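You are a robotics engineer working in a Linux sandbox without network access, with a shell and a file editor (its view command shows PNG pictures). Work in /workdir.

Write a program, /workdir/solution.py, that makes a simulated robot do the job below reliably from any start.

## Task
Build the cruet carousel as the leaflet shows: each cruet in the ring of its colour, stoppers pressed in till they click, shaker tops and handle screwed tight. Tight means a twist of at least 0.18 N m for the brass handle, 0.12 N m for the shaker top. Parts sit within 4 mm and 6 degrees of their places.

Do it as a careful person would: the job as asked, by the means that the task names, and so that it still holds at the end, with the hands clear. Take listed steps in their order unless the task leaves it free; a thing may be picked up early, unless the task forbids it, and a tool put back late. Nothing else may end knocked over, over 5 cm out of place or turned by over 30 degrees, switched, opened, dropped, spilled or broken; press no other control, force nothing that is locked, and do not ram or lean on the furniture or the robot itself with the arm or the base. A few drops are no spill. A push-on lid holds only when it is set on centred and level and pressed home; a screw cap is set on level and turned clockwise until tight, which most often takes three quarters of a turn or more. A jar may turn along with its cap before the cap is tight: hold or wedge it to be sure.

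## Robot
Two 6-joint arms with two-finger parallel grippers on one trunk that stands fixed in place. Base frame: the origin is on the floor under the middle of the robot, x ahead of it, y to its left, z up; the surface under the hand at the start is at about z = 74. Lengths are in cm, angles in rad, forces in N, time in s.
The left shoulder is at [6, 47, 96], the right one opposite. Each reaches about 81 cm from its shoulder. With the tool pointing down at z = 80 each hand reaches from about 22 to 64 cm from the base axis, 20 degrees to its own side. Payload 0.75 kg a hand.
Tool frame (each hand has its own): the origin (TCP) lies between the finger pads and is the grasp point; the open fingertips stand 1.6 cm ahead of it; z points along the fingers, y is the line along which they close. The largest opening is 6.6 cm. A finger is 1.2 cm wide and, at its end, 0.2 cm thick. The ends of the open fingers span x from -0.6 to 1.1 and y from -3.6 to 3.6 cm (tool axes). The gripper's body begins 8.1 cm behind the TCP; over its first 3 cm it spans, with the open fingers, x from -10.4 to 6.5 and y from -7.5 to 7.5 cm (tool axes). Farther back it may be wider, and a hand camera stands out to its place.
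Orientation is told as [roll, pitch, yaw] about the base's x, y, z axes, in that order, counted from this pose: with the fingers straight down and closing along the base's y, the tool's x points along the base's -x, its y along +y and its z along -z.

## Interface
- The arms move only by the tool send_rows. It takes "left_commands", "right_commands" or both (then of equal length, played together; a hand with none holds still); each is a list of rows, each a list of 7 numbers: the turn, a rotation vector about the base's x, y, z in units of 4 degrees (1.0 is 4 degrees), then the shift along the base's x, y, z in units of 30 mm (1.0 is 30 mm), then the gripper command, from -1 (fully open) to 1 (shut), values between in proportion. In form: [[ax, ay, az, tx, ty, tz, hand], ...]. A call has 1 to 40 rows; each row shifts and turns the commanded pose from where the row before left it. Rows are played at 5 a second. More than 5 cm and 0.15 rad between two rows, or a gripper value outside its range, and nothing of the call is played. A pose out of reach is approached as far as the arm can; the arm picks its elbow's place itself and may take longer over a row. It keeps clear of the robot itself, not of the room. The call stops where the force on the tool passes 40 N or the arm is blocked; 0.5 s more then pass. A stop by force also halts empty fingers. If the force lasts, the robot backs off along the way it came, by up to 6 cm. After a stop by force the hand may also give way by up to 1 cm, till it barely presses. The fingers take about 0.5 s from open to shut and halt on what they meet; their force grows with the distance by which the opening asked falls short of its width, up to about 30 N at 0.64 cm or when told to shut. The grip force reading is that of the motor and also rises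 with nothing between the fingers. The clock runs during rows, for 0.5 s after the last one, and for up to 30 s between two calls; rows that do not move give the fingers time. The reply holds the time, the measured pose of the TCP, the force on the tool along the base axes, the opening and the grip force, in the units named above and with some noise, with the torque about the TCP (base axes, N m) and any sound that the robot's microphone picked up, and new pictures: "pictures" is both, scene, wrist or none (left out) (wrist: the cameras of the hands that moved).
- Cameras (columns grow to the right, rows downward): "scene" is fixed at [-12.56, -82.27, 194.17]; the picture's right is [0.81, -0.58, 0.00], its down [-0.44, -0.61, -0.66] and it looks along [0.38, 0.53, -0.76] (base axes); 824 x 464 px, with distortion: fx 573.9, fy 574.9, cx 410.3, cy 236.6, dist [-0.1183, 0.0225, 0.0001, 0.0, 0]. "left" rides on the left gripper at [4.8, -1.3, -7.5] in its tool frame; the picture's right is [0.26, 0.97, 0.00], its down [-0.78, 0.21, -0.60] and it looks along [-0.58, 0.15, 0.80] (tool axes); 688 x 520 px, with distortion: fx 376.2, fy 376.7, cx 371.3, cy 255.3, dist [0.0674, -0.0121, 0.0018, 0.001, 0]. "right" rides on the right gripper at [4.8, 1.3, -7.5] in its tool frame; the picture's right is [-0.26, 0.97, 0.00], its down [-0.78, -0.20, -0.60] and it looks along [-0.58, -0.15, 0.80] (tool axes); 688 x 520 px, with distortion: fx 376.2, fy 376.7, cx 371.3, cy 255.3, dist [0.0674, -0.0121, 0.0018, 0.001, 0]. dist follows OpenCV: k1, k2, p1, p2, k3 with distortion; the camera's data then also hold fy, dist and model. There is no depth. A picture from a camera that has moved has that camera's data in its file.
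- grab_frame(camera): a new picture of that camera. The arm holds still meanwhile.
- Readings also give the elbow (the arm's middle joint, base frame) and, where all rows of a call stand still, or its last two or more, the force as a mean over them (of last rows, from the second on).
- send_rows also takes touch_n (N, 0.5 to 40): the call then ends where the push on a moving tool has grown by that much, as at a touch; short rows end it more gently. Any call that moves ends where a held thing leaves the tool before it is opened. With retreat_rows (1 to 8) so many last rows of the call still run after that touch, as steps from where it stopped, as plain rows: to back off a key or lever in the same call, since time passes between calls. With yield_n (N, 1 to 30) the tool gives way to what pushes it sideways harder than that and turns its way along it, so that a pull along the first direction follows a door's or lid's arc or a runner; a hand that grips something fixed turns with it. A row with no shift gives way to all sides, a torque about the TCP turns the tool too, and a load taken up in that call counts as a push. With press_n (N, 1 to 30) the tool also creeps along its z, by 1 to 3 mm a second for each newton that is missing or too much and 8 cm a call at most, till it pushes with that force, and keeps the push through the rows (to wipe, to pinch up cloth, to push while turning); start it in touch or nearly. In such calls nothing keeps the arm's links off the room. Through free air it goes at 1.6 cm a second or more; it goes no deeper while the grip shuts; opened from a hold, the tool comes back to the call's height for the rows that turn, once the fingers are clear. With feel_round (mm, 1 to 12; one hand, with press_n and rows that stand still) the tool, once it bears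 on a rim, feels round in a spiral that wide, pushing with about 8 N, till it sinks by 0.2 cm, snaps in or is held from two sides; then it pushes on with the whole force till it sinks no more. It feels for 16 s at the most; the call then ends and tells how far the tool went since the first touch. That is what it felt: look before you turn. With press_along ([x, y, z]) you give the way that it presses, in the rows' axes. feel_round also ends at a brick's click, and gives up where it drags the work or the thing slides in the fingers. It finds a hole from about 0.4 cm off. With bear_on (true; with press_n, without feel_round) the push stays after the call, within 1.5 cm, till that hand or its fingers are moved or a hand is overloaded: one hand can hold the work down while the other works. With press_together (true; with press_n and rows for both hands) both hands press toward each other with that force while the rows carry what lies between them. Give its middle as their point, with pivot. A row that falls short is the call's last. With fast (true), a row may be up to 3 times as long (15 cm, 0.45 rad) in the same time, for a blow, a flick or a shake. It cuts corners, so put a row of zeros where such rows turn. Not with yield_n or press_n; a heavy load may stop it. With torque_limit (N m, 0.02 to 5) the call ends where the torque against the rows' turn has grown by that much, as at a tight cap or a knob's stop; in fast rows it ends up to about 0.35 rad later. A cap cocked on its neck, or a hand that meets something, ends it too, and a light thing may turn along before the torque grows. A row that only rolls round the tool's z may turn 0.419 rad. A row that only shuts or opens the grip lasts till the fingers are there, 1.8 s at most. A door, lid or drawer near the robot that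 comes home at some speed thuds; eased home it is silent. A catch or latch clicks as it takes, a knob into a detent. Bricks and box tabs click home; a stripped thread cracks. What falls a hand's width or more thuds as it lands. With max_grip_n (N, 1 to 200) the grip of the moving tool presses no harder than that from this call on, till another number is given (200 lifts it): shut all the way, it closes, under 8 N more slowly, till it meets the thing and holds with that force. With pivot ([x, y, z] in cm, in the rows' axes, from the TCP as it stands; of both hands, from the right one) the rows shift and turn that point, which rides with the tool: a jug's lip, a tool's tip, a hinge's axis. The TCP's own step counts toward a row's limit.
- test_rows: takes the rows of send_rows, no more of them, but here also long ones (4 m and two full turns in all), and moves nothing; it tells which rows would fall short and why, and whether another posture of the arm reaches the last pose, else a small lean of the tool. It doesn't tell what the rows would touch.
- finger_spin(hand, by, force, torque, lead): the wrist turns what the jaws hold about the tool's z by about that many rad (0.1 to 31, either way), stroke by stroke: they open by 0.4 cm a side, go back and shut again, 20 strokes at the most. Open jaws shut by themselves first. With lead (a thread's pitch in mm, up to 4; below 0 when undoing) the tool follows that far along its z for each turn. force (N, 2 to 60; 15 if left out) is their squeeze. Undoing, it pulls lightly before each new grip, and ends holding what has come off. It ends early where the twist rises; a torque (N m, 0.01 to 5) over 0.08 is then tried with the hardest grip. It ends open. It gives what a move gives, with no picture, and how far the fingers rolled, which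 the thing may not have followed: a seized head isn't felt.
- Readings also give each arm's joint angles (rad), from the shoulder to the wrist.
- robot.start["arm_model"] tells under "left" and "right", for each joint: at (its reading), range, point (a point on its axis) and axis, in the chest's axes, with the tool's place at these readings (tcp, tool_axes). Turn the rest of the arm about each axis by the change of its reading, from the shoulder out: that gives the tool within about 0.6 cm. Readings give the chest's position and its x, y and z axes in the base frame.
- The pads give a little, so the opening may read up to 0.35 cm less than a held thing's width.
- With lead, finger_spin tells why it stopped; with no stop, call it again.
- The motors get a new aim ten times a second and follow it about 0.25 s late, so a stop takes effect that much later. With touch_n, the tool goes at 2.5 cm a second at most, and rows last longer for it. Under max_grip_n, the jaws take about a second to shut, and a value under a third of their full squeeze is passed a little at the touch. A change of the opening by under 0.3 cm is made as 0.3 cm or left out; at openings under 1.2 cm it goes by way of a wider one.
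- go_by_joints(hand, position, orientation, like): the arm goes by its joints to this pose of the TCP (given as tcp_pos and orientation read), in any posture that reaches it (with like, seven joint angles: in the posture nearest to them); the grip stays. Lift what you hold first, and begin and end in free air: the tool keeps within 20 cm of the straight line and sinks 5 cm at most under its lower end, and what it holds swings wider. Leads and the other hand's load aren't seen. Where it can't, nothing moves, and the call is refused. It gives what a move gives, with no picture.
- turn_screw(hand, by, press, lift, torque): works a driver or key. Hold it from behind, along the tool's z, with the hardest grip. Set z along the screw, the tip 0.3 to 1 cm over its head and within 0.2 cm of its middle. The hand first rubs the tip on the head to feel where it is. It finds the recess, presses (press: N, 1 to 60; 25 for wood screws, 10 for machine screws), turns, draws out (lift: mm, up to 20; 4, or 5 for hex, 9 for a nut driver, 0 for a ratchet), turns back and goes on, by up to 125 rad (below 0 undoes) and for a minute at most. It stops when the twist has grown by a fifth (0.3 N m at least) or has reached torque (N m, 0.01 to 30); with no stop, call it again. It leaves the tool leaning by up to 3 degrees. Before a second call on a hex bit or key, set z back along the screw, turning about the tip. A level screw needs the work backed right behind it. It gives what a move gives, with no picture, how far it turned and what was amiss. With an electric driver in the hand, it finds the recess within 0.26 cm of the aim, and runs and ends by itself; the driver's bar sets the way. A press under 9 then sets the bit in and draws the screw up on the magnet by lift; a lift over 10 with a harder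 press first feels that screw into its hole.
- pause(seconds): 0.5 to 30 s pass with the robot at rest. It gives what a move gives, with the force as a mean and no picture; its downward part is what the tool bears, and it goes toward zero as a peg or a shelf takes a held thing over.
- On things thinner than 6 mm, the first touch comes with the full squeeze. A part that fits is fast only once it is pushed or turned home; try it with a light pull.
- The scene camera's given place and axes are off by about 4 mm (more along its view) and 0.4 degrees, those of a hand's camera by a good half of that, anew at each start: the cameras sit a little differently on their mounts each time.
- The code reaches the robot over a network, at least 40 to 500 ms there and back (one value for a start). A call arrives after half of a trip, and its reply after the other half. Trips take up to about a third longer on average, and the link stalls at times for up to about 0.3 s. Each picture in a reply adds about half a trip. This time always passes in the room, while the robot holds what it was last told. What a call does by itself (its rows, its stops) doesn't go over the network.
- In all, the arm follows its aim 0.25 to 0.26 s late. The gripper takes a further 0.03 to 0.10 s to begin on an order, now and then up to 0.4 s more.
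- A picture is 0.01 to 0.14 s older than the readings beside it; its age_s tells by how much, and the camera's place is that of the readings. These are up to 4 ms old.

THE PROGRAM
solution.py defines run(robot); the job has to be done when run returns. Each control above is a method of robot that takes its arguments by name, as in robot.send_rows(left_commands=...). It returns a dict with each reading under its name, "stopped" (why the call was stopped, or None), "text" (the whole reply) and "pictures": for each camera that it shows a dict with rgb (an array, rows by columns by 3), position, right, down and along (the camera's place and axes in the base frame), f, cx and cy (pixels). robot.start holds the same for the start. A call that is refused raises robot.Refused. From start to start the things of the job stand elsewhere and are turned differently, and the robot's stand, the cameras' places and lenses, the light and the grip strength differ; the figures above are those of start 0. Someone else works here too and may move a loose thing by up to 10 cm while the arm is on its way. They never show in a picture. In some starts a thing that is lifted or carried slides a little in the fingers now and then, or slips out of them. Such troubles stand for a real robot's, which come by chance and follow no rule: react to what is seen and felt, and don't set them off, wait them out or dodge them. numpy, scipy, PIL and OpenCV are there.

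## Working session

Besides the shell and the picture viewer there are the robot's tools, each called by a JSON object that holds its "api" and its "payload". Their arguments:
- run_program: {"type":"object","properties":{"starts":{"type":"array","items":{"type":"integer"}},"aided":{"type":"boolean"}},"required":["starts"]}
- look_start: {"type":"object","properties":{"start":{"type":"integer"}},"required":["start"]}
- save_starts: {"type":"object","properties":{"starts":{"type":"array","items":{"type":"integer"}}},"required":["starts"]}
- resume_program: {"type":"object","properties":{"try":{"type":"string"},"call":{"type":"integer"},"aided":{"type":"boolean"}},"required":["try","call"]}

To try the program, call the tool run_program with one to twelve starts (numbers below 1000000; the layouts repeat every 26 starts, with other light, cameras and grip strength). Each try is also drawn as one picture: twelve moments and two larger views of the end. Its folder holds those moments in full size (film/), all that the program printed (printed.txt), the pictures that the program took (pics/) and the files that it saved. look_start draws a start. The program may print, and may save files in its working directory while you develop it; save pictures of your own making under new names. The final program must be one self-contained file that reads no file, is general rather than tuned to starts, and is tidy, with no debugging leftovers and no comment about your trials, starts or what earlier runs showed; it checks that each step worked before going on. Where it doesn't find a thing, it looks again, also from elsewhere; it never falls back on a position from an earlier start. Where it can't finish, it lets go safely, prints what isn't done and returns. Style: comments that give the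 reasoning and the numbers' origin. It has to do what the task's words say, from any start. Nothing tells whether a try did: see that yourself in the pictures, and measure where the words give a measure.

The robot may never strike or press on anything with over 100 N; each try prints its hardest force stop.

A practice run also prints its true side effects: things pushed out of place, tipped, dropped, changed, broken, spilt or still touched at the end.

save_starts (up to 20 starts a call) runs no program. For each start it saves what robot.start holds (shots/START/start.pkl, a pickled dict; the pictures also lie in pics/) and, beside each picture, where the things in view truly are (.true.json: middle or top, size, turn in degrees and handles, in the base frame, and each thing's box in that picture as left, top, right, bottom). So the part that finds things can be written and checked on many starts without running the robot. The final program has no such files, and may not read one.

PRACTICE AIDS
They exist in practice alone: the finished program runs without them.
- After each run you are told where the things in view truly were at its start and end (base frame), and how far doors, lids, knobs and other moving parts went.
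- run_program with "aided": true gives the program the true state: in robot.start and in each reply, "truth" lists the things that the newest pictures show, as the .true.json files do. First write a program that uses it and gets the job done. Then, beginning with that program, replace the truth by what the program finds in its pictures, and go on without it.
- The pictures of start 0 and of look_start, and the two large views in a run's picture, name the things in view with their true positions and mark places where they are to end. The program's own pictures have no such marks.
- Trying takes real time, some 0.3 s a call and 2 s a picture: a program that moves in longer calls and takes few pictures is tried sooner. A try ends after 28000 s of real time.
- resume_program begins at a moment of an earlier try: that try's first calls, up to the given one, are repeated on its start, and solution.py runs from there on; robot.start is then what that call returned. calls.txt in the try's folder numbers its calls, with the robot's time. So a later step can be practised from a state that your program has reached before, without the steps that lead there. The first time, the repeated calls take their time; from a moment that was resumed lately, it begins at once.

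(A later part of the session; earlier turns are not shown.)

```bash
cd /workdir; cat src/i_work.py src/j_scout.py
```

```text
OVER_TRAYS = TRAY + 9.0 + TIP_Z  # with the tool this high, the fingertips pass over the tallest loose part


class Bench:
    """What stands where, and the hands' ways between it."""

    def __init__(self, link):
        self.link = link
        self.arms = self.left, self.right = Arm(link, "left"), Arm(link, "right")
        self.observer = None
        self.forget()

    def forget(self):
        self.things, self.trays = [], []
        # As posts: the table, and the plate that the arms stand on, which ends at x = 20 with its top at 83.3.
        self.fixtures = np.array([[45.0, 0.0, 200.0, TABLE], [20.6 - 1000.0, 0.0, 1000.0, 83.5]])

    def other(self, arm):
        return self.left if arm is self.right else self.right

    def add_fixtures(self, points, radius, top):
        self.fixtures = np.r_[self.fixtures, np.c_[points[:, :2], np.full(len(points), radius), np.zeros(len(points)) + top]]

    def posts(self, *left_out):
        held = [arm.held for arm in self.arms]
        return np.concatenate([self.fixtures] + [t.posts() for t in self.things if t not in (*held, *left_out)])

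    def clearance(self, arm, pose, posts):
        """How far the hand, with what it holds, is from the posts."""
        points = [BODY_POINTS, finger_points(arm.opening if arm.held else FULL_OPENING * (1 - arm.grip) / 2)]
        if arm.held:
            points.append(arm.hold.apply(arm.held.skin()))
        return gap(pose.apply(np.concatenate(points)), posts)

    def clear_above(self, arm, pose, room=1.2):
        """The lowest pose straight above this one that leaves the hand that much room."""
        posts = self.posts()
        for rise in np.arange(0.0, 25.0, 0.5):
            if self.clearance(arm, pose.shifted(UP * rise), posts) >= room:
                break
        return pose.shifted(UP * rise)

    def rise(self, arm):
        """Lifts the hand straight up till it is clear of everything."""
        arm.move(arm.within_reach(self.clear_above(arm, arm.pose())), pace=1.2)

    def route(self, arm, goal):
        """Poses on the way to goal: straight up, and over at the lowest height that is clear."""
        ends, posts = (arm.pose(), goal), self.posts()
        lowest = min(end.p[2] for end in ends)
        # Someone may have moved a part: the empty hand keeps above them all.
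        for level in (lowest if arm.held else max(lowest, OVER_TRAYS)) + np.arange(0.0, 30.0, 1.5):
            tops = [arm.within_reach(end.shifted(UP * (level - end.p[2]))) if level > end.p[2] else end for end in ends]
            first = arm.joints() if tops[0] is ends[0] else arm.joints_for(tops[0])
            last = arm.joints_for(tops[1])
            if first is None or last is None:
                continue
            poses = [arm.chain.true_pose(q) for q in arm.way(first, last, 2.0)]
            # The arm strays by up to a centimetre on a long way, less so near its ends.
            if all(self.clearance(arm, pose, posts) > min(2.0, 0.9 + 0.3 * min(np.linalg.norm(pose.p - end.p) for end in ends))
                   for pose in poses):
                return [top for top, end in zip(tops, ends) if top is not end]
        raise Trouble("no clear way for the %s hand" % arm.side)

    def travel(self, arm, goal):
        arm.move(*self.route(arm, goal), goal)

    def park(self, arm):
        """Takes a hand back to its own side, out of the other's way and high above the tray."""
        rest = Pose([33.0, 40.0 * arm.sign, 97.0], attitude(0.0))
        if self.observer is arm:
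            self.observer = None
        if np.linalg.norm(arm.pose().p - rest.p) > 3.0:
            self.travel(arm, rest)

    def make_way(self, arm, point):
        """Parks the other hand unless it is well to its own side of a point that this one is going to."""
        other = self.other(arm)
        if (other.pose().p[1] - point[1]) * other.sign < 24.0:
            self.park(other)

    def watch(self, worker, point, poses):
        """Sets the other hand's camera to see a point from another side, while the worker is in these poses.

        One camera alone tells a distance along its view only by size.
        """
        arm, posts = self.other(worker), self.posts()
        hand = cKDTree(np.concatenate([pose.apply(np.r_[BODY_POINTS, finger_points(5.0)]) for pose in poses]))
        ring = np.array([point + heading(a) for a in np.arange(12) * math.pi / 6])
        tool, best = poses[0], (-math.inf, None)
        arm.ask_opening(FULL_OPENING)
        for distance, lean, swing in itertools.product((27.0, 33.0), (0.55, 0.3), (0.0, 0.35, -0.35, 0.7, -0.7)):
            pose = arm.facing(point, distance, arm.bearing(point) + swing, lean)
            if arm.reach_left(pose) < 1.0 or arm.joints_for(pose) is None or self.clearance(arm, pose, posts) < 2.5:
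                continue
            eye = pose.apply(arm.eye)
            hidden = [thing.blocks(ring, eye) for thing in self.things if thing is not worker.held and 2.5 < thing.away(point) < 20]
            hidden += [hull_blocks(planes, tool.local(ring), tool.local(eye), 0.1) for planes in hand_hulls(3.0)]
            apart = hand.query(pose.apply(np.r_[BODY_POINTS, finger_points(FULL_OPENING)]))[0].min()
            angle = np.linalg.norm(np.cross(unit(eye - point), unit(tool.apply(worker.eye) - point)))
            merit = (0.5 * angle - np.any(hidden, axis=0).mean() - 0.03 * distance - 0.15 * abs(swing) + min(0.0, apart - 5.0)
                     - 0.01 * np.linalg.norm(pose.p - arm.pose().p))
            best = max(best, (merit, pose), key=lambda b: b[0])
        if best[0] < -3.0:
            return self.park(arm)
        if np.linalg.norm(best[1].p - arm.pose().p) > 1.5:
            if (worker.pose().p[1] - best[1].p[1]) * worker.sign < 21.0:
                self.park(worker)
            self.travel(arm, best[1])
        self.observer = arm

    def views(self, arm):
        """New pictures of this hand's camera and, if it is watching, the other's."""
        views = [arm.look()]
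        if self.observer is self.other(arm):
            views.append(self.observer.look())
            views[1].other_hands.append((views[0].tool, hand_hulls(arm.opening)))
        if arm.held:
            arm.held.pose = views[0].tool @ arm.hold
        return views

    def view_of(self, point, distance, swing=0.0):
        """A picture of a place from the nearer hand, as steeply from above as it reaches; [] if none does."""
        for arm in sorted(self.arms, key=lambda a: a.distance(point)):
            arm.ask_opening(FULL_OPENING)
            for lean in (-0.25, 0.0, 0.2, 0.4, 0.6, 0.8):
                pose = self.clear_above(arm, arm.facing(point, distance, arm.bearing(point) + swing, lean), 2.5)
                if arm.reach_left(pose) > 1.0 and arm.joints_for(pose) is not None:
                    self.make_way(arm, pose.p)
                    self.observer = None
                    self.travel(arm, pose)
                    return [arm.look()]
        return []

    def plan(self, thing, frames, rise):
        """The best way to take a part and to put it into one of these frames, coming down by rise."""
        best, kind = Plan(), thing.kind
        around, own = self.posts(thing), thing.posts()
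        if thing.upright() and frames[0].tilt() < 0.1:
            grips = [(grip_pose(kind, lean), lean) for lean in (0.0, 0.15, 0.3, 0.45, 0.6, 0.75)]
        else:  # a turn is best shared evenly between taking and putting
            even = (thing.pose.tilt() + frames[0].tilt()) / 2
            grips = [(side_grip(kind, sign * (even + more)), abs(more))
                     for more in (0.0, 0.12, -0.12, 0.3, -0.3, 0.5, -0.5) for sign in (1, -1)]
        for (grip, cost), arm in itertools.product(grips, self.arms):
            if best.merit > 2.4 - cost:  # more than any stances can give
                continue
            merit, take = best_stance(arm, frames_of(thing), grip, open_for(kind), around, own, 6.0)
            if merit + 1.25 - cost > best.merit and take:
                more, put = best_stance(arm, frames, grip, GRIPS[kind][0] + RELEASE, around, None, rise)
                # Either stance touching something spoils the plan.
                merit = merit + more - cost + 3.0 * (min(merit, 0.0) + min(more, 0.0))
                if merit > best.merit:
                    best = Plan(merit, arm, grip, take, put)
        return best


# Where the left camera looks (x, y on the table), from how far, and the hand's yaw and lean; the right
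# one does the mirror image. Each place shows from several sides, and the wrist's postures differ
# enough to tell the joints' errors apart.
SURVEY = [(40, 46, 30, 0.0, -0.1), (57, 47, 31, 0.4, 0.15), (53, 33, 31, 0.9, 0.35), (37, 24, 28, 0.5, -0.2),
          (63, 27, 33, -0.2, 0.25), (36, 36, 28, -0.6, -0.25), (46, 28, 29, -1.0, 0.0), (52, 18, 31, -1.5, 0.35),
          (64, 6, 42, -0.5, 0.6), (49, 4, 31, -0.8, 0.25), (36, 6, 31, -1.1, 0.1), (58, 14, 36, 0.0, 0.4)]
AREA = np.array([[18.0, -68.0], [84.0, 66.0]])  # all of the table that the hands can work on
DECKS = {"foot": 1.55, "cage": 1.0, "platter": 1.0}  # the discs, and how thick they are
# Shares of a part's edges that show: chance gives up to a third, and never close to a half.
LIKELY, SURE = 0.35, 0.45


class Scout:
    """Finds the parts, and what else stands on the table."""

    def __init__(self, bench):
        self.bench = bench
        self.missing = []  # (kind, where it was last seen)

    def survey(self):
        """Pictures of the whole table. The hands go through their stations in opposite order, so they never meet."""
        arms, views = self.bench.arms, []
        for stations in zip(SURVEY, SURVEY[::-1]):
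            rows = {}
            for arm, (x, y, distance, yaw, lean) in zip(arms, stations):
                goal = arm.facing(np.array([x, arm.sign * y, TABLE]), distance, arm.sign * yaw, lean)
                rows[arm] = arm.rows_for(arm.path_through([arm.must_reach(goal)], 4.5))
            stopped = self.bench.link.send(rows)
            if stopped:
                raise Trouble(stopped)
            views += [arm.look() for arm in arms]
        return views

    def take_stock(self):
        """Calibrates the arms and notes what is on the table."""
        bench, chains, views = self.bench, [arm.chain for arm in self.bench.arms], self.survey()
        bench.forget()
        for chain in chains:
            pixels = [view.smooth[::6, ::6].reshape(-1, 3) for view in views if view.chain is chain]
            chain.white = np.percentile(np.concatenate(pixels), 98, axis=0)
        tracks = feature_tracks(views)
        calibrate(views, chains, tracks)
        # The discs are large enough to be found while heights are still unsure by half a centimetre.
        chart = Chart(views, *AREA, 0.15)
        for kind in DECKS:
            rest = Pose(UP * (TABLE if kind == "foot" else TRAY))
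            trials = candidates(chart, kind, rest, self.free(chart, 5.0), 2)
            shares = {t: fit([([t], (0.5, 0.5, 0, 0, 0, 0.05))], views, bench.things, (6, 4, 3))[t] for t in trials}
            bench.things += sorted(trials, key=shares.get)[-1:]
        calibrate(views, chains, tracks, bench.things, 5)
        self.find_trays(Chart(views, *AREA, 0.2))
        self.find_bystanders(tracks[4])
        for tray in bench.trays:  # now that it is known where they are, their corners get a look from above
            views = views + self.views_around(tray.pose.p, [(-10, 8), (11, 9), (11, -9), (-10, -8)], 31.0)
        chart = self.chart_of_table(views)
        # Those that are hardest to mistake go first, and bar their places to the others.
        for kind in ("chilli", "salt", "pepper", "soy", "vinegar", "handle", "lid", "top", "collar", "stopper", "ball"):
            self.spot(chart, kind, COUNTS[kind])
        sharp = [thing for thing in bench.things if thing.upright() and thing.kind in (*DECKS, *CRUETS, "collar")]
        calibrate(views, chains, tracks, sharp, 4)
        for thing in bench.things:
            fit([([thing], (0.1, 0.1, 0, 0, 0, 0.02))], views, bench.things, (2,))
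        kinds = [thing.kind for thing in bench.things]
        self.missing = [(kind, None) for kind, count in COUNTS.items() for _ in range(count - kinds.count(kind))]

    def find_trays(self, chart):
        """The trays lie to the left and the right, the strip that holds the balls in the left one."""
        bench, points = self.bench, chart.points(0.0)
        for sign in (1.0, -1.0):
            score, tray = find_plate(chart, (16.7, 15.5), 1.5, 75.2, sign * points[..., 1] > 12.0)
            if score < 0.3:
                raise Trouble("the trays were not found")
            bench.trays.append(tray)
            floor = np.array([(x, y, 0.0) for x in np.linspace(-14, 14, 8) for y in np.linspace(-13, 13, 8)])
            bench.add_fixtures(tray.pose.apply(floor), 3.0, TRAY)
            bench.add_fixtures(tray.border(0.7, 0.5)[0], 0.5, 75.25)
        score, strip = find_plate(chart, (1.6, 13.5), 0.0, 75.05, bench.trays[0].outside(points) < 0)
        if score > 0.5:
            bench.add_fixtures(strip.pose.apply(np.outer(np.linspace(-12.3, 12.3, 25), [0, 1, 0])), 1.65, 75.05)

    def find_bystanders(self, points):
        """Makes obstacles of the leaflet and whatever else carries clusters of features above the table."""
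        bench = self.bench
        strange = (points[:, 2] > 76.0) & (points[:, 0] > 30.0) & (points[:, 0] < 95.0)
        for tray in bench.trays:
            strange &= tray.outside(points) > 1.0
        for thing in bench.things:
            strange &= thing.away(points) > thing.radius + 2.0
        points = points[strange]
        points = points[cKDTree(points).query_ball_point(points, 2.5, return_length=True) >= 5]
        points = points[np.argsort(-points[:, 2])]
        points = points[np.unique(np.round(points[:, :2] / 2.0), axis=0, return_index=True)[1]]
        bench.add_fixtures(points, 2.0, points[:, 2] + 1.5)

    def free(self, chart, radius, *left_out):
        """The chart's places at which a part of this radius would not overlap a known one."""
        free = np.ones((len(chart.xs), len(chart.ys)), bool)
        for thing in self.bench.things:
            if thing not in left_out:
                x, y, _ = thing.middle()
                free &= np.hypot(chart.xs[:, None] - x, chart.ys - y) > thing.radius + radius - 0.6
        return free

    def grounds(self, chart, radius, on_decks):
        """The levels that a part may rest on, the likeliest first, each with its free places."""
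        points, free = chart.points(0.0), self.free(chart, radius)
        outside = np.min([tray.outside(points) for tray in self.bench.trays], axis=0)
        grounds = [(TRAY, free & (outside < 0.5 - radius)), (TABLE, free & (outside > radius - 0.5))]
        discs = [thing for thing in self.bench.things if thing.kind in DECKS]
        for disc in discs if on_decks else ():
            grounds.append((disc.pose.p[2] + DECKS[disc.kind], self.free(chart, radius, *discs) & (disc.away(points) < disc.radius)))
        return [(level, places) for level, places in grounds if places.any()]

    def looks_right(self, thing, views):
        """Whether a thing has its kind's colour, and not rather that of a kind with the same shape."""
        if thing.kind not in COLOURS:
            return True
        colours = thing.colours(views, self.bench.things)
        gaps = {kind: colour_gap(colours, kind) for kind in COLOURS if KINDS[kind] is thing.pieces and len(colours)}
        return bool(gaps) and gaps[thing.kind] == min(gaps.values()) < 0.6

    def spot(self, chart, kind, count, on_decks=False):
        """Adds up to count things of a kind that the chart shows and that are not yet known; returns them."""
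        bench, shares = self.bench, {}
        radius = KINDS[kind][0][0].radius
        for rest, (level, free) in itertools.product(rests(kind), self.grounds(chart, radius, on_decks)):
            for thing in candidates(chart, kind, rest.shifted(UP * level), free, count + 3):
                share = fit([([thing], (0.2, 0.2, 0, 0, 0, 0.2))], chart.views, bench.things, (4, 2, 2))[thing]
                rivals = [t for t in shares if t.away(thing.middle()) < 1.5 * radius]
                if share > max([LIKELY] + [shares[t] for t in rivals]) and self.looks_right(thing, chart.views):
                    shares = {**{t: s for t, s in shares.items() if t not in rivals}, thing: share}
            if sum(share > SURE for share in shares.values()) >= count:
                break
        found = sorted(shares, key=shares.get, reverse=True)[:count]
        bench.things += found
        return found

    def chart_of_table(self, views):
        middles = np.array([tray.pose.p[:2] for tray in self.bench.trays])
        return Chart(views, middles.min(axis=0) - 24.0, middles.max(axis=0) + 22.0)

    def views_around(self, point, offsets, distance=28.0):
        """Pictures from above of the places at these offsets from a point, each with another yaw."""
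        places = [np.array([point[0] + x, point[1] + y, TRAY]) for x, y in offsets]
        return [view for k, place in enumerate(places) for view in self.bench.view_of(place, distance, (0.0, 0.6, -0.6)[k % 3])]

    def searches(self, near):
        """Charts from new pictures: of the surroundings of a place, if one is given, then of the whole table."""
        views = []
        if near is not None:
            views += self.views_around(near, [(4, 0), (-4, 6), (-4, -6), (-9, 0)])
            yield Chart(views, near[:2] - 16.0, near[:2] + 16.0)
        left, right = (tray.pose.p for tray in self.bench.trays)
        for middle in (left, (left + right) / 2, right):
            views += self.views_around(middle, [(7, 8), (-13, 8), (-4, 0), (-13, -8), (7, -8)])
        yield self.chart_of_table(views)

    def miss(self, thing):
        self.bench.things.remove(thing)
        self.missing.append((thing.kind, thing.middle()))

    def find_missing(self):
        while self.missing:
            kind, near = self.missing[0]
            if not any(self.spot(chart, kind, 1, on_decks=True) for chart in self.searches(near)):
                raise Trouble("a %s can't be found" % kind)
            del self.missing[0]
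```

```bash
cd /workdir; cat src/k_carousel.py src/l_hands.py
```

```text
# Per kind (cm): the height of its seat over its host's underside, the heights over the seat at which
# it can catch on the way down, how high it stays when merely set on, and how well it has to be lined up.
FITS = {
    "cage": (1.55, (7.6, 5.3), 0.0, 0.14),
    "ball": (0.0, (1.0,), 0.0, 0.2),
    "platter": (3.55, (5.6, 3.3), 0.0, 0.14),
    "collar": (6.88, (2.27,), 0.0, 0.09),
    "handle": (7.68, (1.47,), 0.74, 0.09),
    **dict.fromkeys(CRUETS, (1.03, (0.77,), 0.0, 0.14)),
    "lid": (4.12, (0.68,), 0.0, 0.09),
    "stopper": (6.72, (0.9,), 0.1, 0.09),
    "top": (4.66, (1.34,), 0.51, 0.09),
}
HOSTS = {"lid": ("chilli",), "stopper": ("soy", "vinegar"), "top": ("salt", "pepper")}


class Seat:
    """The place of one part on its host."""

    def __init__(self, kind, host, offset):
        height, self.catches, self.proud, self.tolerance = FITS[kind]
        self.host, self.offset = host, offset + UP * height
        # It is pushed a little onto its rest; a ball is dropped, as the fingers reach below its middle.
        self.lowest = 0.4 if kind == "ball" else self.proud - 0.25

    def place(self, above=0.0):
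        return self.host.pose.apply(self.offset) + UP * above

    def holds(self, thing):
        """Whether a thing sits in it: by the task's 4 mm and 6 degrees, but for a thread not yet screwed down."""
        x, y, z = thing.pose.p - self.place()
        return math.hypot(x, y) < 0.4 and -0.3 < z < self.proud + 0.3 and thing.pose.tilt() < 0.1


class Carousel:
    """The foot and the parts on it. They are taken to spin as one with the rotor: the cage, later the platter."""

    def __init__(self, bench, foot):
        self.bench, self.foot = bench, foot
        self.seats = {}
        self.rotor = None
        self.rings = None  # the cruet that belongs in each of the platter's rings

    def parts(self):
        return [self.foot, *self.seats]

    def open_seats(self, kind):
        if kind == "ball":
            spots = [(self.rotor, offset) for _, offset in self.rotor.pieces[1:]]
        elif kind in CRUETS:
            spots = [(self.rotor, self.rotor.pieces[1 + self.rings.index(kind)][1])]
        else:
            spots = [(part, np.zeros(3)) for part in self.parts() if part.kind in HOSTS.get(kind, ("foot",))]
        taken = [seat.place() for part, seat in self.seats.items() if part.kind == kind]
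        seats = [Seat(kind, *spot) for spot in spots]
        return [seat for seat in seats if all(np.linalg.norm(seat.place() - place) > 1.0 for place in taken)]

    def add(self, thing, seat):
        if thing.kind in DECKS:
            for hidden in self.seats:  # the platter covers the cage and the balls for good
                self.bench.things.remove(hidden)
            self.seats, self.rotor, self.foot.pose.R = {}, thing, thing.pose.R
        self.seats[thing] = seat
        self.arrange()

    def arrange(self, spin=0.0):
        """Stands the foot level on the table, spun on by an angle, and puts each part at its seat."""
        x, y, _ = self.foot.pose.p
        R = turn(UP * (math.atan2(self.foot.pose.R[1, 0], self.foot.pose.R[0, 0]) + spin))
        self.foot.pose = Pose([x, y, TABLE], R)
        for thing, seat in self.seats.items():
            thing.pose = Pose(seat.place(seat.proud), R)

    def find_spin(self, views, reach):
        """Spins it by up to reach to where it matches best; in sectors, as outlines change with the spin."""
        trials, fine = [], np.outer(np.arange(-13, 14) * 0.008, [0, 0, 0, 0, 0, 1])
        for sector in np.arange(-round(reach / 0.2), round(reach / 0.2) + 1) * 0.2:
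            self.arrange(sector)
            twist, score = best_twist(self.parts(), fine, views, self.bench.things)
            trials.append((score - 0.03 * abs(sector), sector + twist[5]))
            self.arrange(-sector)
        self.arrange(max(trials)[1])

    def see(self, views, reach=0.0):
        """Finds its spin, and its place within reach of where it was; returns the share of edges that show."""
        self.arrange()
        parts, things = self.parts(), self.bench.things
        if reach:
            scan(parts, shift_grid(X_AXIS, Y_AXIS, reach, 0.1), views, things)
        if self.rotor:
            self.find_spin(views, math.pi / (len(self.rotor.pieces) - 1))
        # Play in the wrist puts each view off by up to 6 mm of its own.
        shifts = [best_twist(parts, shift_grid(X_AXIS, Y_AXIS, 0.72, 0.08), [view], things)[0][:3] for view in views]
        for view, shift in zip(views, shifts):
            view.shift(shifts[0] - shift)
        self.foot.pose = self.foot.pose.shifted(shifts[0])
        self.find_spin(views, 0.0)
        if self.rings:
            self.count_rings(views)
        return fit([(parts, (0.2, 0.2, 0.05, 0.01, 0.01, 0.02))], views, things, (4, 3, 2), True)[self.rotor or self.foot]

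    def ring_gaps(self, views, kinds):
        """For each ring, how unlike each of these cruets its colour is; zeros for one that does not show."""
        colours = [self.rotor.colours(views, self.bench.things, piece) for piece in range(1, 6)]
        return np.array([[colour_gap(own, kind) if len(own) > 8 else 0.0 for kind in kinds] for own in colours])

    def read_rings(self, views):
        """Gives each ring the cruet of its colour."""
        gaps = self.ring_gaps(views, CRUETS)
        rings, cruets = linear_sum_assignment(gaps)
        if not (gaps.any(axis=1) & (gaps[rings, cruets] < 0.8)).all():
            raise Trouble("the rings' colours are unclear")
        self.rings = [CRUETS[k] for k in cruets]

    def count_rings(self, views):
        """Edges tell the spin only up to a fifth of a turn; the rings' colours tell the rest."""
        gaps = self.ring_gaps(views, self.rings)
        costs = [np.trace(np.roll(gaps, -fifths, axis=0)) for fifths in range(5)]
        if min(costs) < costs[0] - 0.8:
            self.arrange(np.argmin(costs) * 2 * math.pi / 5)

    def spin_to_face(self, point, arm):
        """The spin that brings a point on the rotor nearest to an arm."""
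        x, y, _ = point - self.foot.pose.p
        return wrap(arm.bearing(self.foot.pose.p) + math.pi - math.atan2(y, x))


SEEN = 0.25  # the share of its edges that a part shows at least in a single close view


def slides(tool, part, reach, swing):
    """The twists by which a part can have slid between the pads: along them, and about the line between them."""
    spins = np.outer(np.arange(-round(swing / 0.08), round(swing / 0.08) + 1) * 0.08, tool.R[:, 1])
    shifts = shift_grid(tool.R[:, 0], tool.R[:, 2], reach, max(0.07, reach / 10))
    return np.concatenate([shifts + np.r_[np.cross(spin, part.pose.p - tool.p), spin] for spin in spins])


def swung(pose, centre, angle):
    """A pose turned about the upright line through centre."""
    R = turn(UP * angle)
    return Pose(centre - R @ centre, R) @ pose


class Hands:
    """Taking parts, and putting them down or into their seats."""

    def __init__(self, bench, scout, carousel):
        self.bench, self.scout, self.carousel = bench, scout, carousel

    def hover(self, arm, goal):
        """Takes the empty hand to well above a pose."""
        top = self.bench.clear_above(arm, goal)
        self.bench.travel(arm, arm.within_reach(top.shifted(UP * max(0.0, OVER_TRAYS - top.p[2]))))

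    def sight(self, thing, views, reach=0.6):
        """Finds a loose part close to where it was. If it is not there, it counts as missing."""
        things = self.bench.things
        if thing.kind != "ball":
            scan([thing], shift_grid(X_AXIS, Y_AXIS, reach, 0.08), views, things)
        if len(thing.pieces) > 1:
            find_spin(thing, views)
        share = fit([([thing], (0.25, 0.25, 0, 0, 0, 0.08))], views, things)[thing]
        if share < SEEN or not self.scout.looks_right(thing, views):
            self.scout.miss(thing)
            raise Trouble("the %s is not where it was" % thing.kind)

    def see_carousel(self, views):
        if self.carousel.see(views) < SEEN and self.carousel.see(views, 2.5) < SEEN:
            raise Trouble("the carousel is not where it was")

    def close_on(self, arm, kind, goal):
        """Lowers the open hand onto a part and grips it."""
        for pose in (arm.within_reach(self.bench.clear_above(arm, goal)), goal.shifted(UP * 0.3)):
            if arm.pose().p[2] > pose.p[2] and arm.push(pose, pace=1.5, touch_n=20):
                raise Trouble("the hand met something on its way down to the %s" % kind)
        arm.push(goal, pace=0.3)
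        arm.shut(20 if kind == "ball" else 30)  # a harder grip can squirt a ball out
        if abs(arm.opening - GRIPS[kind][0] + 0.15) > 0.4:
            raise Trouble("the fingers missed the %s" % kind)

    def pick(self, thing, plan):
        arm, bench = plan.arm, self.bench
        bench.make_way(arm, thing.middle())
        arm.ask_opening(open_for(thing.kind))
        self.hover(arm, plan.take @ plan.grip)
        self.sight(thing, [arm.look()])
        frame = min(frames_of(thing), key=lambda f: np.linalg.norm(f.R - plan.take.R))
        self.close_on(arm, thing.kind, frame @ plan.grip)
        arm.held, arm.hold, arm.width = thing, arm.pose().inverse() @ thing.pose, arm.opening
        arm.hold.p[1] -= arm.hold.apply(UP * GRIPS[thing.kind][2])[1]  # the fingers have centred it
        bench.rise(arm)

    def let_go(self, arm):
        arm.relax()
        if arm.held:
            arm.held.pose, arm.held = arm.held_pose(), None
        arm.set_opening(arm.opening + RELEASE)
        self.bench.rise(arm)

    def look(self, arm, host=None):
        """Measures how the part lies in the hand and, in the same pictures, where its host is."""
        views, things, part = self.bench.views(arm), self.bench.things, arm.held
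        loose = [([part], (0.1, 0.1, 0.1, 0.03, 0.03, 0.03))]
        if host:
            self.see_carousel(views)
            loose.append((self.carousel.parts(), (0.05, 0.05, 0.03, 0.003, 0.003, 0.01)))
            if host.kind in CRUETS:  # it has 1.3 mm of play in its ring
                scan([host], shift_grid(X_AXIS, Y_AXIS, 0.22, 0.05), views, things)
                loose.append(([host], (0.08, 0.08, 0.03, 0.005, 0.005, 0)))
        tool = views[0].tool
        for reach, swing in ((0.4, 0.0), (1.2, 0.5)):
            part.pose = tool @ arm.hold
            if part.kind != "ball":
                scan([part], slides(tool, part, reach, swing), views, things)
            if fit(loose, views, things, (4, 3, 2, 2), True)[part] > SEEN:
                arm.hold = tool.inverse() @ part.pose
                return
        raise Trouble("the %s does not lie in the hand as it should" % part.kind)

    def passes(self, arm, seat, R, catch, aside):
        """Pushes the part 5 mm past a height at which it could catch; tells whether it went."""
        arm.push(arm.holding_at(seat.place(catch - 0.5) + aside, R), pace=0.5)
        x, y, z = arm.held_pose().p - seat.place()
        return z < catch - 0.17 and math.hypot(x, y) < 0.5

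    def insert(self, arm, seat, R):
        """Brings the held part into its seat, with the hand's axes near R."""
        bench, entry = self.bench, seat.catches[0]
        near = arm.holding_at(seat.place(entry + 2.5), R)
        bench.watch(arm, seat.place(entry), [near.shifted(-UP * 2.0), near.shifted(UP * 4.0)])
        top = arm.within_reach(bench.clear_above(arm, near))
        bench.travel(arm, top)
        if top.p[2] > near.p[2] + 0.6:  # the way down passes close by other parts
            self.look(arm, seat.host)
        for attempt in range(7):
            arm.approach(arm.holding_at(seat.place(entry + 1.0), R), pace=1.5)
            self.look(arm, seat.host)
            # After two failures the pictures may be off by a millimetre: try all round.
            aside = heading(2.4 * attempt) * (0.12 if attempt > 1 else 0.0)
            arm.line_up(arm.holding_at(seat.place(entry + 0.35) + aside, R), seat.tolerance)
            if all(self.passes(arm, seat, R, catch, aside) for catch in seat.catches):
                arm.push(arm.holding_at(seat.place(seat.lowest) + aside, R), pace=0.6)
                return
        raise Trouble("the %s does not go in" % arm.held.kind)

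    def measure(self, views, thing, seat):
        """Finds a part that should be at its seat, by itself; tells whether it shows there."""
        things = self.bench.things
        thing.pose = Pose(seat.place(seat.proud), turn(UP * math.atan2(thing.pose.R[1, 0], thing.pose.R[0, 0])))
        if len(thing.pieces) > 1:
            find_spin(thing, views)
        if thing.kind != "ball":
            scan([thing], np.outer(np.arange(-0.1, seat.catches[-1] + 0.3, 0.04) - seat.proud, [0, 0, 1, 0, 0, 0]), views, things)
        spread = (0.1, 0.1, 0, 0, 0, 0) if thing.kind == "ball" else (0.15, 0.15, 0.15, 0.03, 0.03, 0.03)
        return fit([([thing], spread)], views, things, (5, 3, 2, 2), True)[thing] > SEEN

    def mount(self, thing, seat, plan):
        """Takes a part to its seat, and makes sure that it stays there."""
        arm = plan.arm
        self.pick(thing, plan)
        try:
            self.insert(arm, seat, (plan.put @ plan.grip).R)
        except Slipped:  # right over its seat, it may have fallen in
            if np.linalg.norm((arm.held_pose().p - seat.place())[:2]) > 1.0:
                raise
        self.let_go(arm)
        views = self.bench.views(arm)
        self.carousel.see(views)
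        if not self.measure(views, thing, seat):
            self.scout.miss(thing)
        elif seat.holds(thing):
            return self.carousel.add(thing, seat)
        raise Trouble("the %s is not in its seat" % thing.kind)

    def free_spots(self, thing):
        """The roomiest places on the trays for a part, preferring those near it and near a shoulder."""
        bench = self.bench
        grid = np.array([(x, y, 0.0) for x in np.arange(-14, 15.0) for y in np.arange(-13, 14.0)])
        spots = np.concatenate([tray.pose.apply(grid) for tray in bench.trays])
        spots[:, 2] = TRAY
        posts = bench.posts(thing)
        posts = posts[posts[:, 3] > TRAY + 0.2]
        room = (np.linalg.norm(spots[:, None, :2] - posts[:, :2], axis=2) - posts[:, 2]).min(axis=1) - thing.radius
        far = np.min([arm.distance(spots) for arm in bench.arms], axis=0)
        merit = np.minimum(room, 4.0) - 0.04 * thing.away(spots) - 0.1 * np.abs(far - 46.0) - 100.0 * (room < 0.3)
        return spots[np.argsort(-merit)[[0, 4, 12]]]

    def put_down(self, arm, frame, R):
        """Sets the held part down in a frame, with the hand's axes near R, and looks where it has come to rest."""
        bench, thing, axis = self.bench, arm.held, frame.R[:, 2]
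        bench.make_way(arm, frame.p)
        bench.observer = None
        bench.travel(arm, arm.within_reach(bench.clear_above(arm, arm.holding_at(frame.p, R, axis), 2.0)))
        self.look(arm)
        arm.approach(arm.holding_at(frame.p + UP * 0.6, R, axis), pace=1.2)
        arm.push(arm.holding_at(frame.p - UP * 0.2, R, axis), pace=0.3)
        self.let_go(arm)
        thing.pose = Pose([*thing.pose.p[:2], frame.p[2]], frame.R)
        self.sight(thing, [arm.look()])

    def put_back(self, arm):
        """Returns the held part to a tray, the way up that it is."""
        thing, pose = arm.held, arm.pose()
        self.bench.rise(arm)
        thing.pose = pose @ arm.hold
        rest = min(rests(thing.kind), key=lambda r: abs(r.tilt() - thing.pose.tilt()))
        frames = [Pose(spot, turn(UP * yaw)) @ rest for spot in self.free_spots(thing) for yaw in np.arange(24) * math.pi / 12]
        # In the frame of its rest the hand stays as level as it is now.
        x, y, _ = thing.pose.R[:, 0 if thing.upright() else 2]
        grip = (Pose(thing.pose.p, turn(UP * math.atan2(y, x)) @ rest.R)).inverse() @ pose
        _, frame = best_stance(arm, frames, grip, arm.opening + RELEASE, self.bench.posts(), None, 3.0)
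        if frame is None:
            raise Trouble("there is no place for the %s" % thing.kind)
        self.put_down(arm, frame, (frame @ grip).R)

    def stand_up(self, thing):
        """Sets a lying part upright. Where the hand has no room for that, it first lays it down elsewhere."""
        spots = self.free_spots(thing)
        plan = self.bench.plan(thing, [frame for spot in spots for frame in frames_at(spot)], 3.0)
        if not plan.sound():
            rest = min(rests(thing.kind), key=lambda r: abs(r.tilt() - thing.pose.tilt()))
            axes = [turn(UP * yaw) @ rest.R[:, 2] for yaw in np.arange(12) * math.pi / 6]
            plan = self.bench.plan(thing, [f for axis in axes for f in lying_frames(spots[0] + rest.p, axis)], 3.0)
        if not plan.sound():
            raise Trouble("the lying %s can't be gripped" % thing.kind)
        self.pick(thing, plan)
        self.put_down(plan.arm, plan.put, (plan.put @ plan.grip).R)
```

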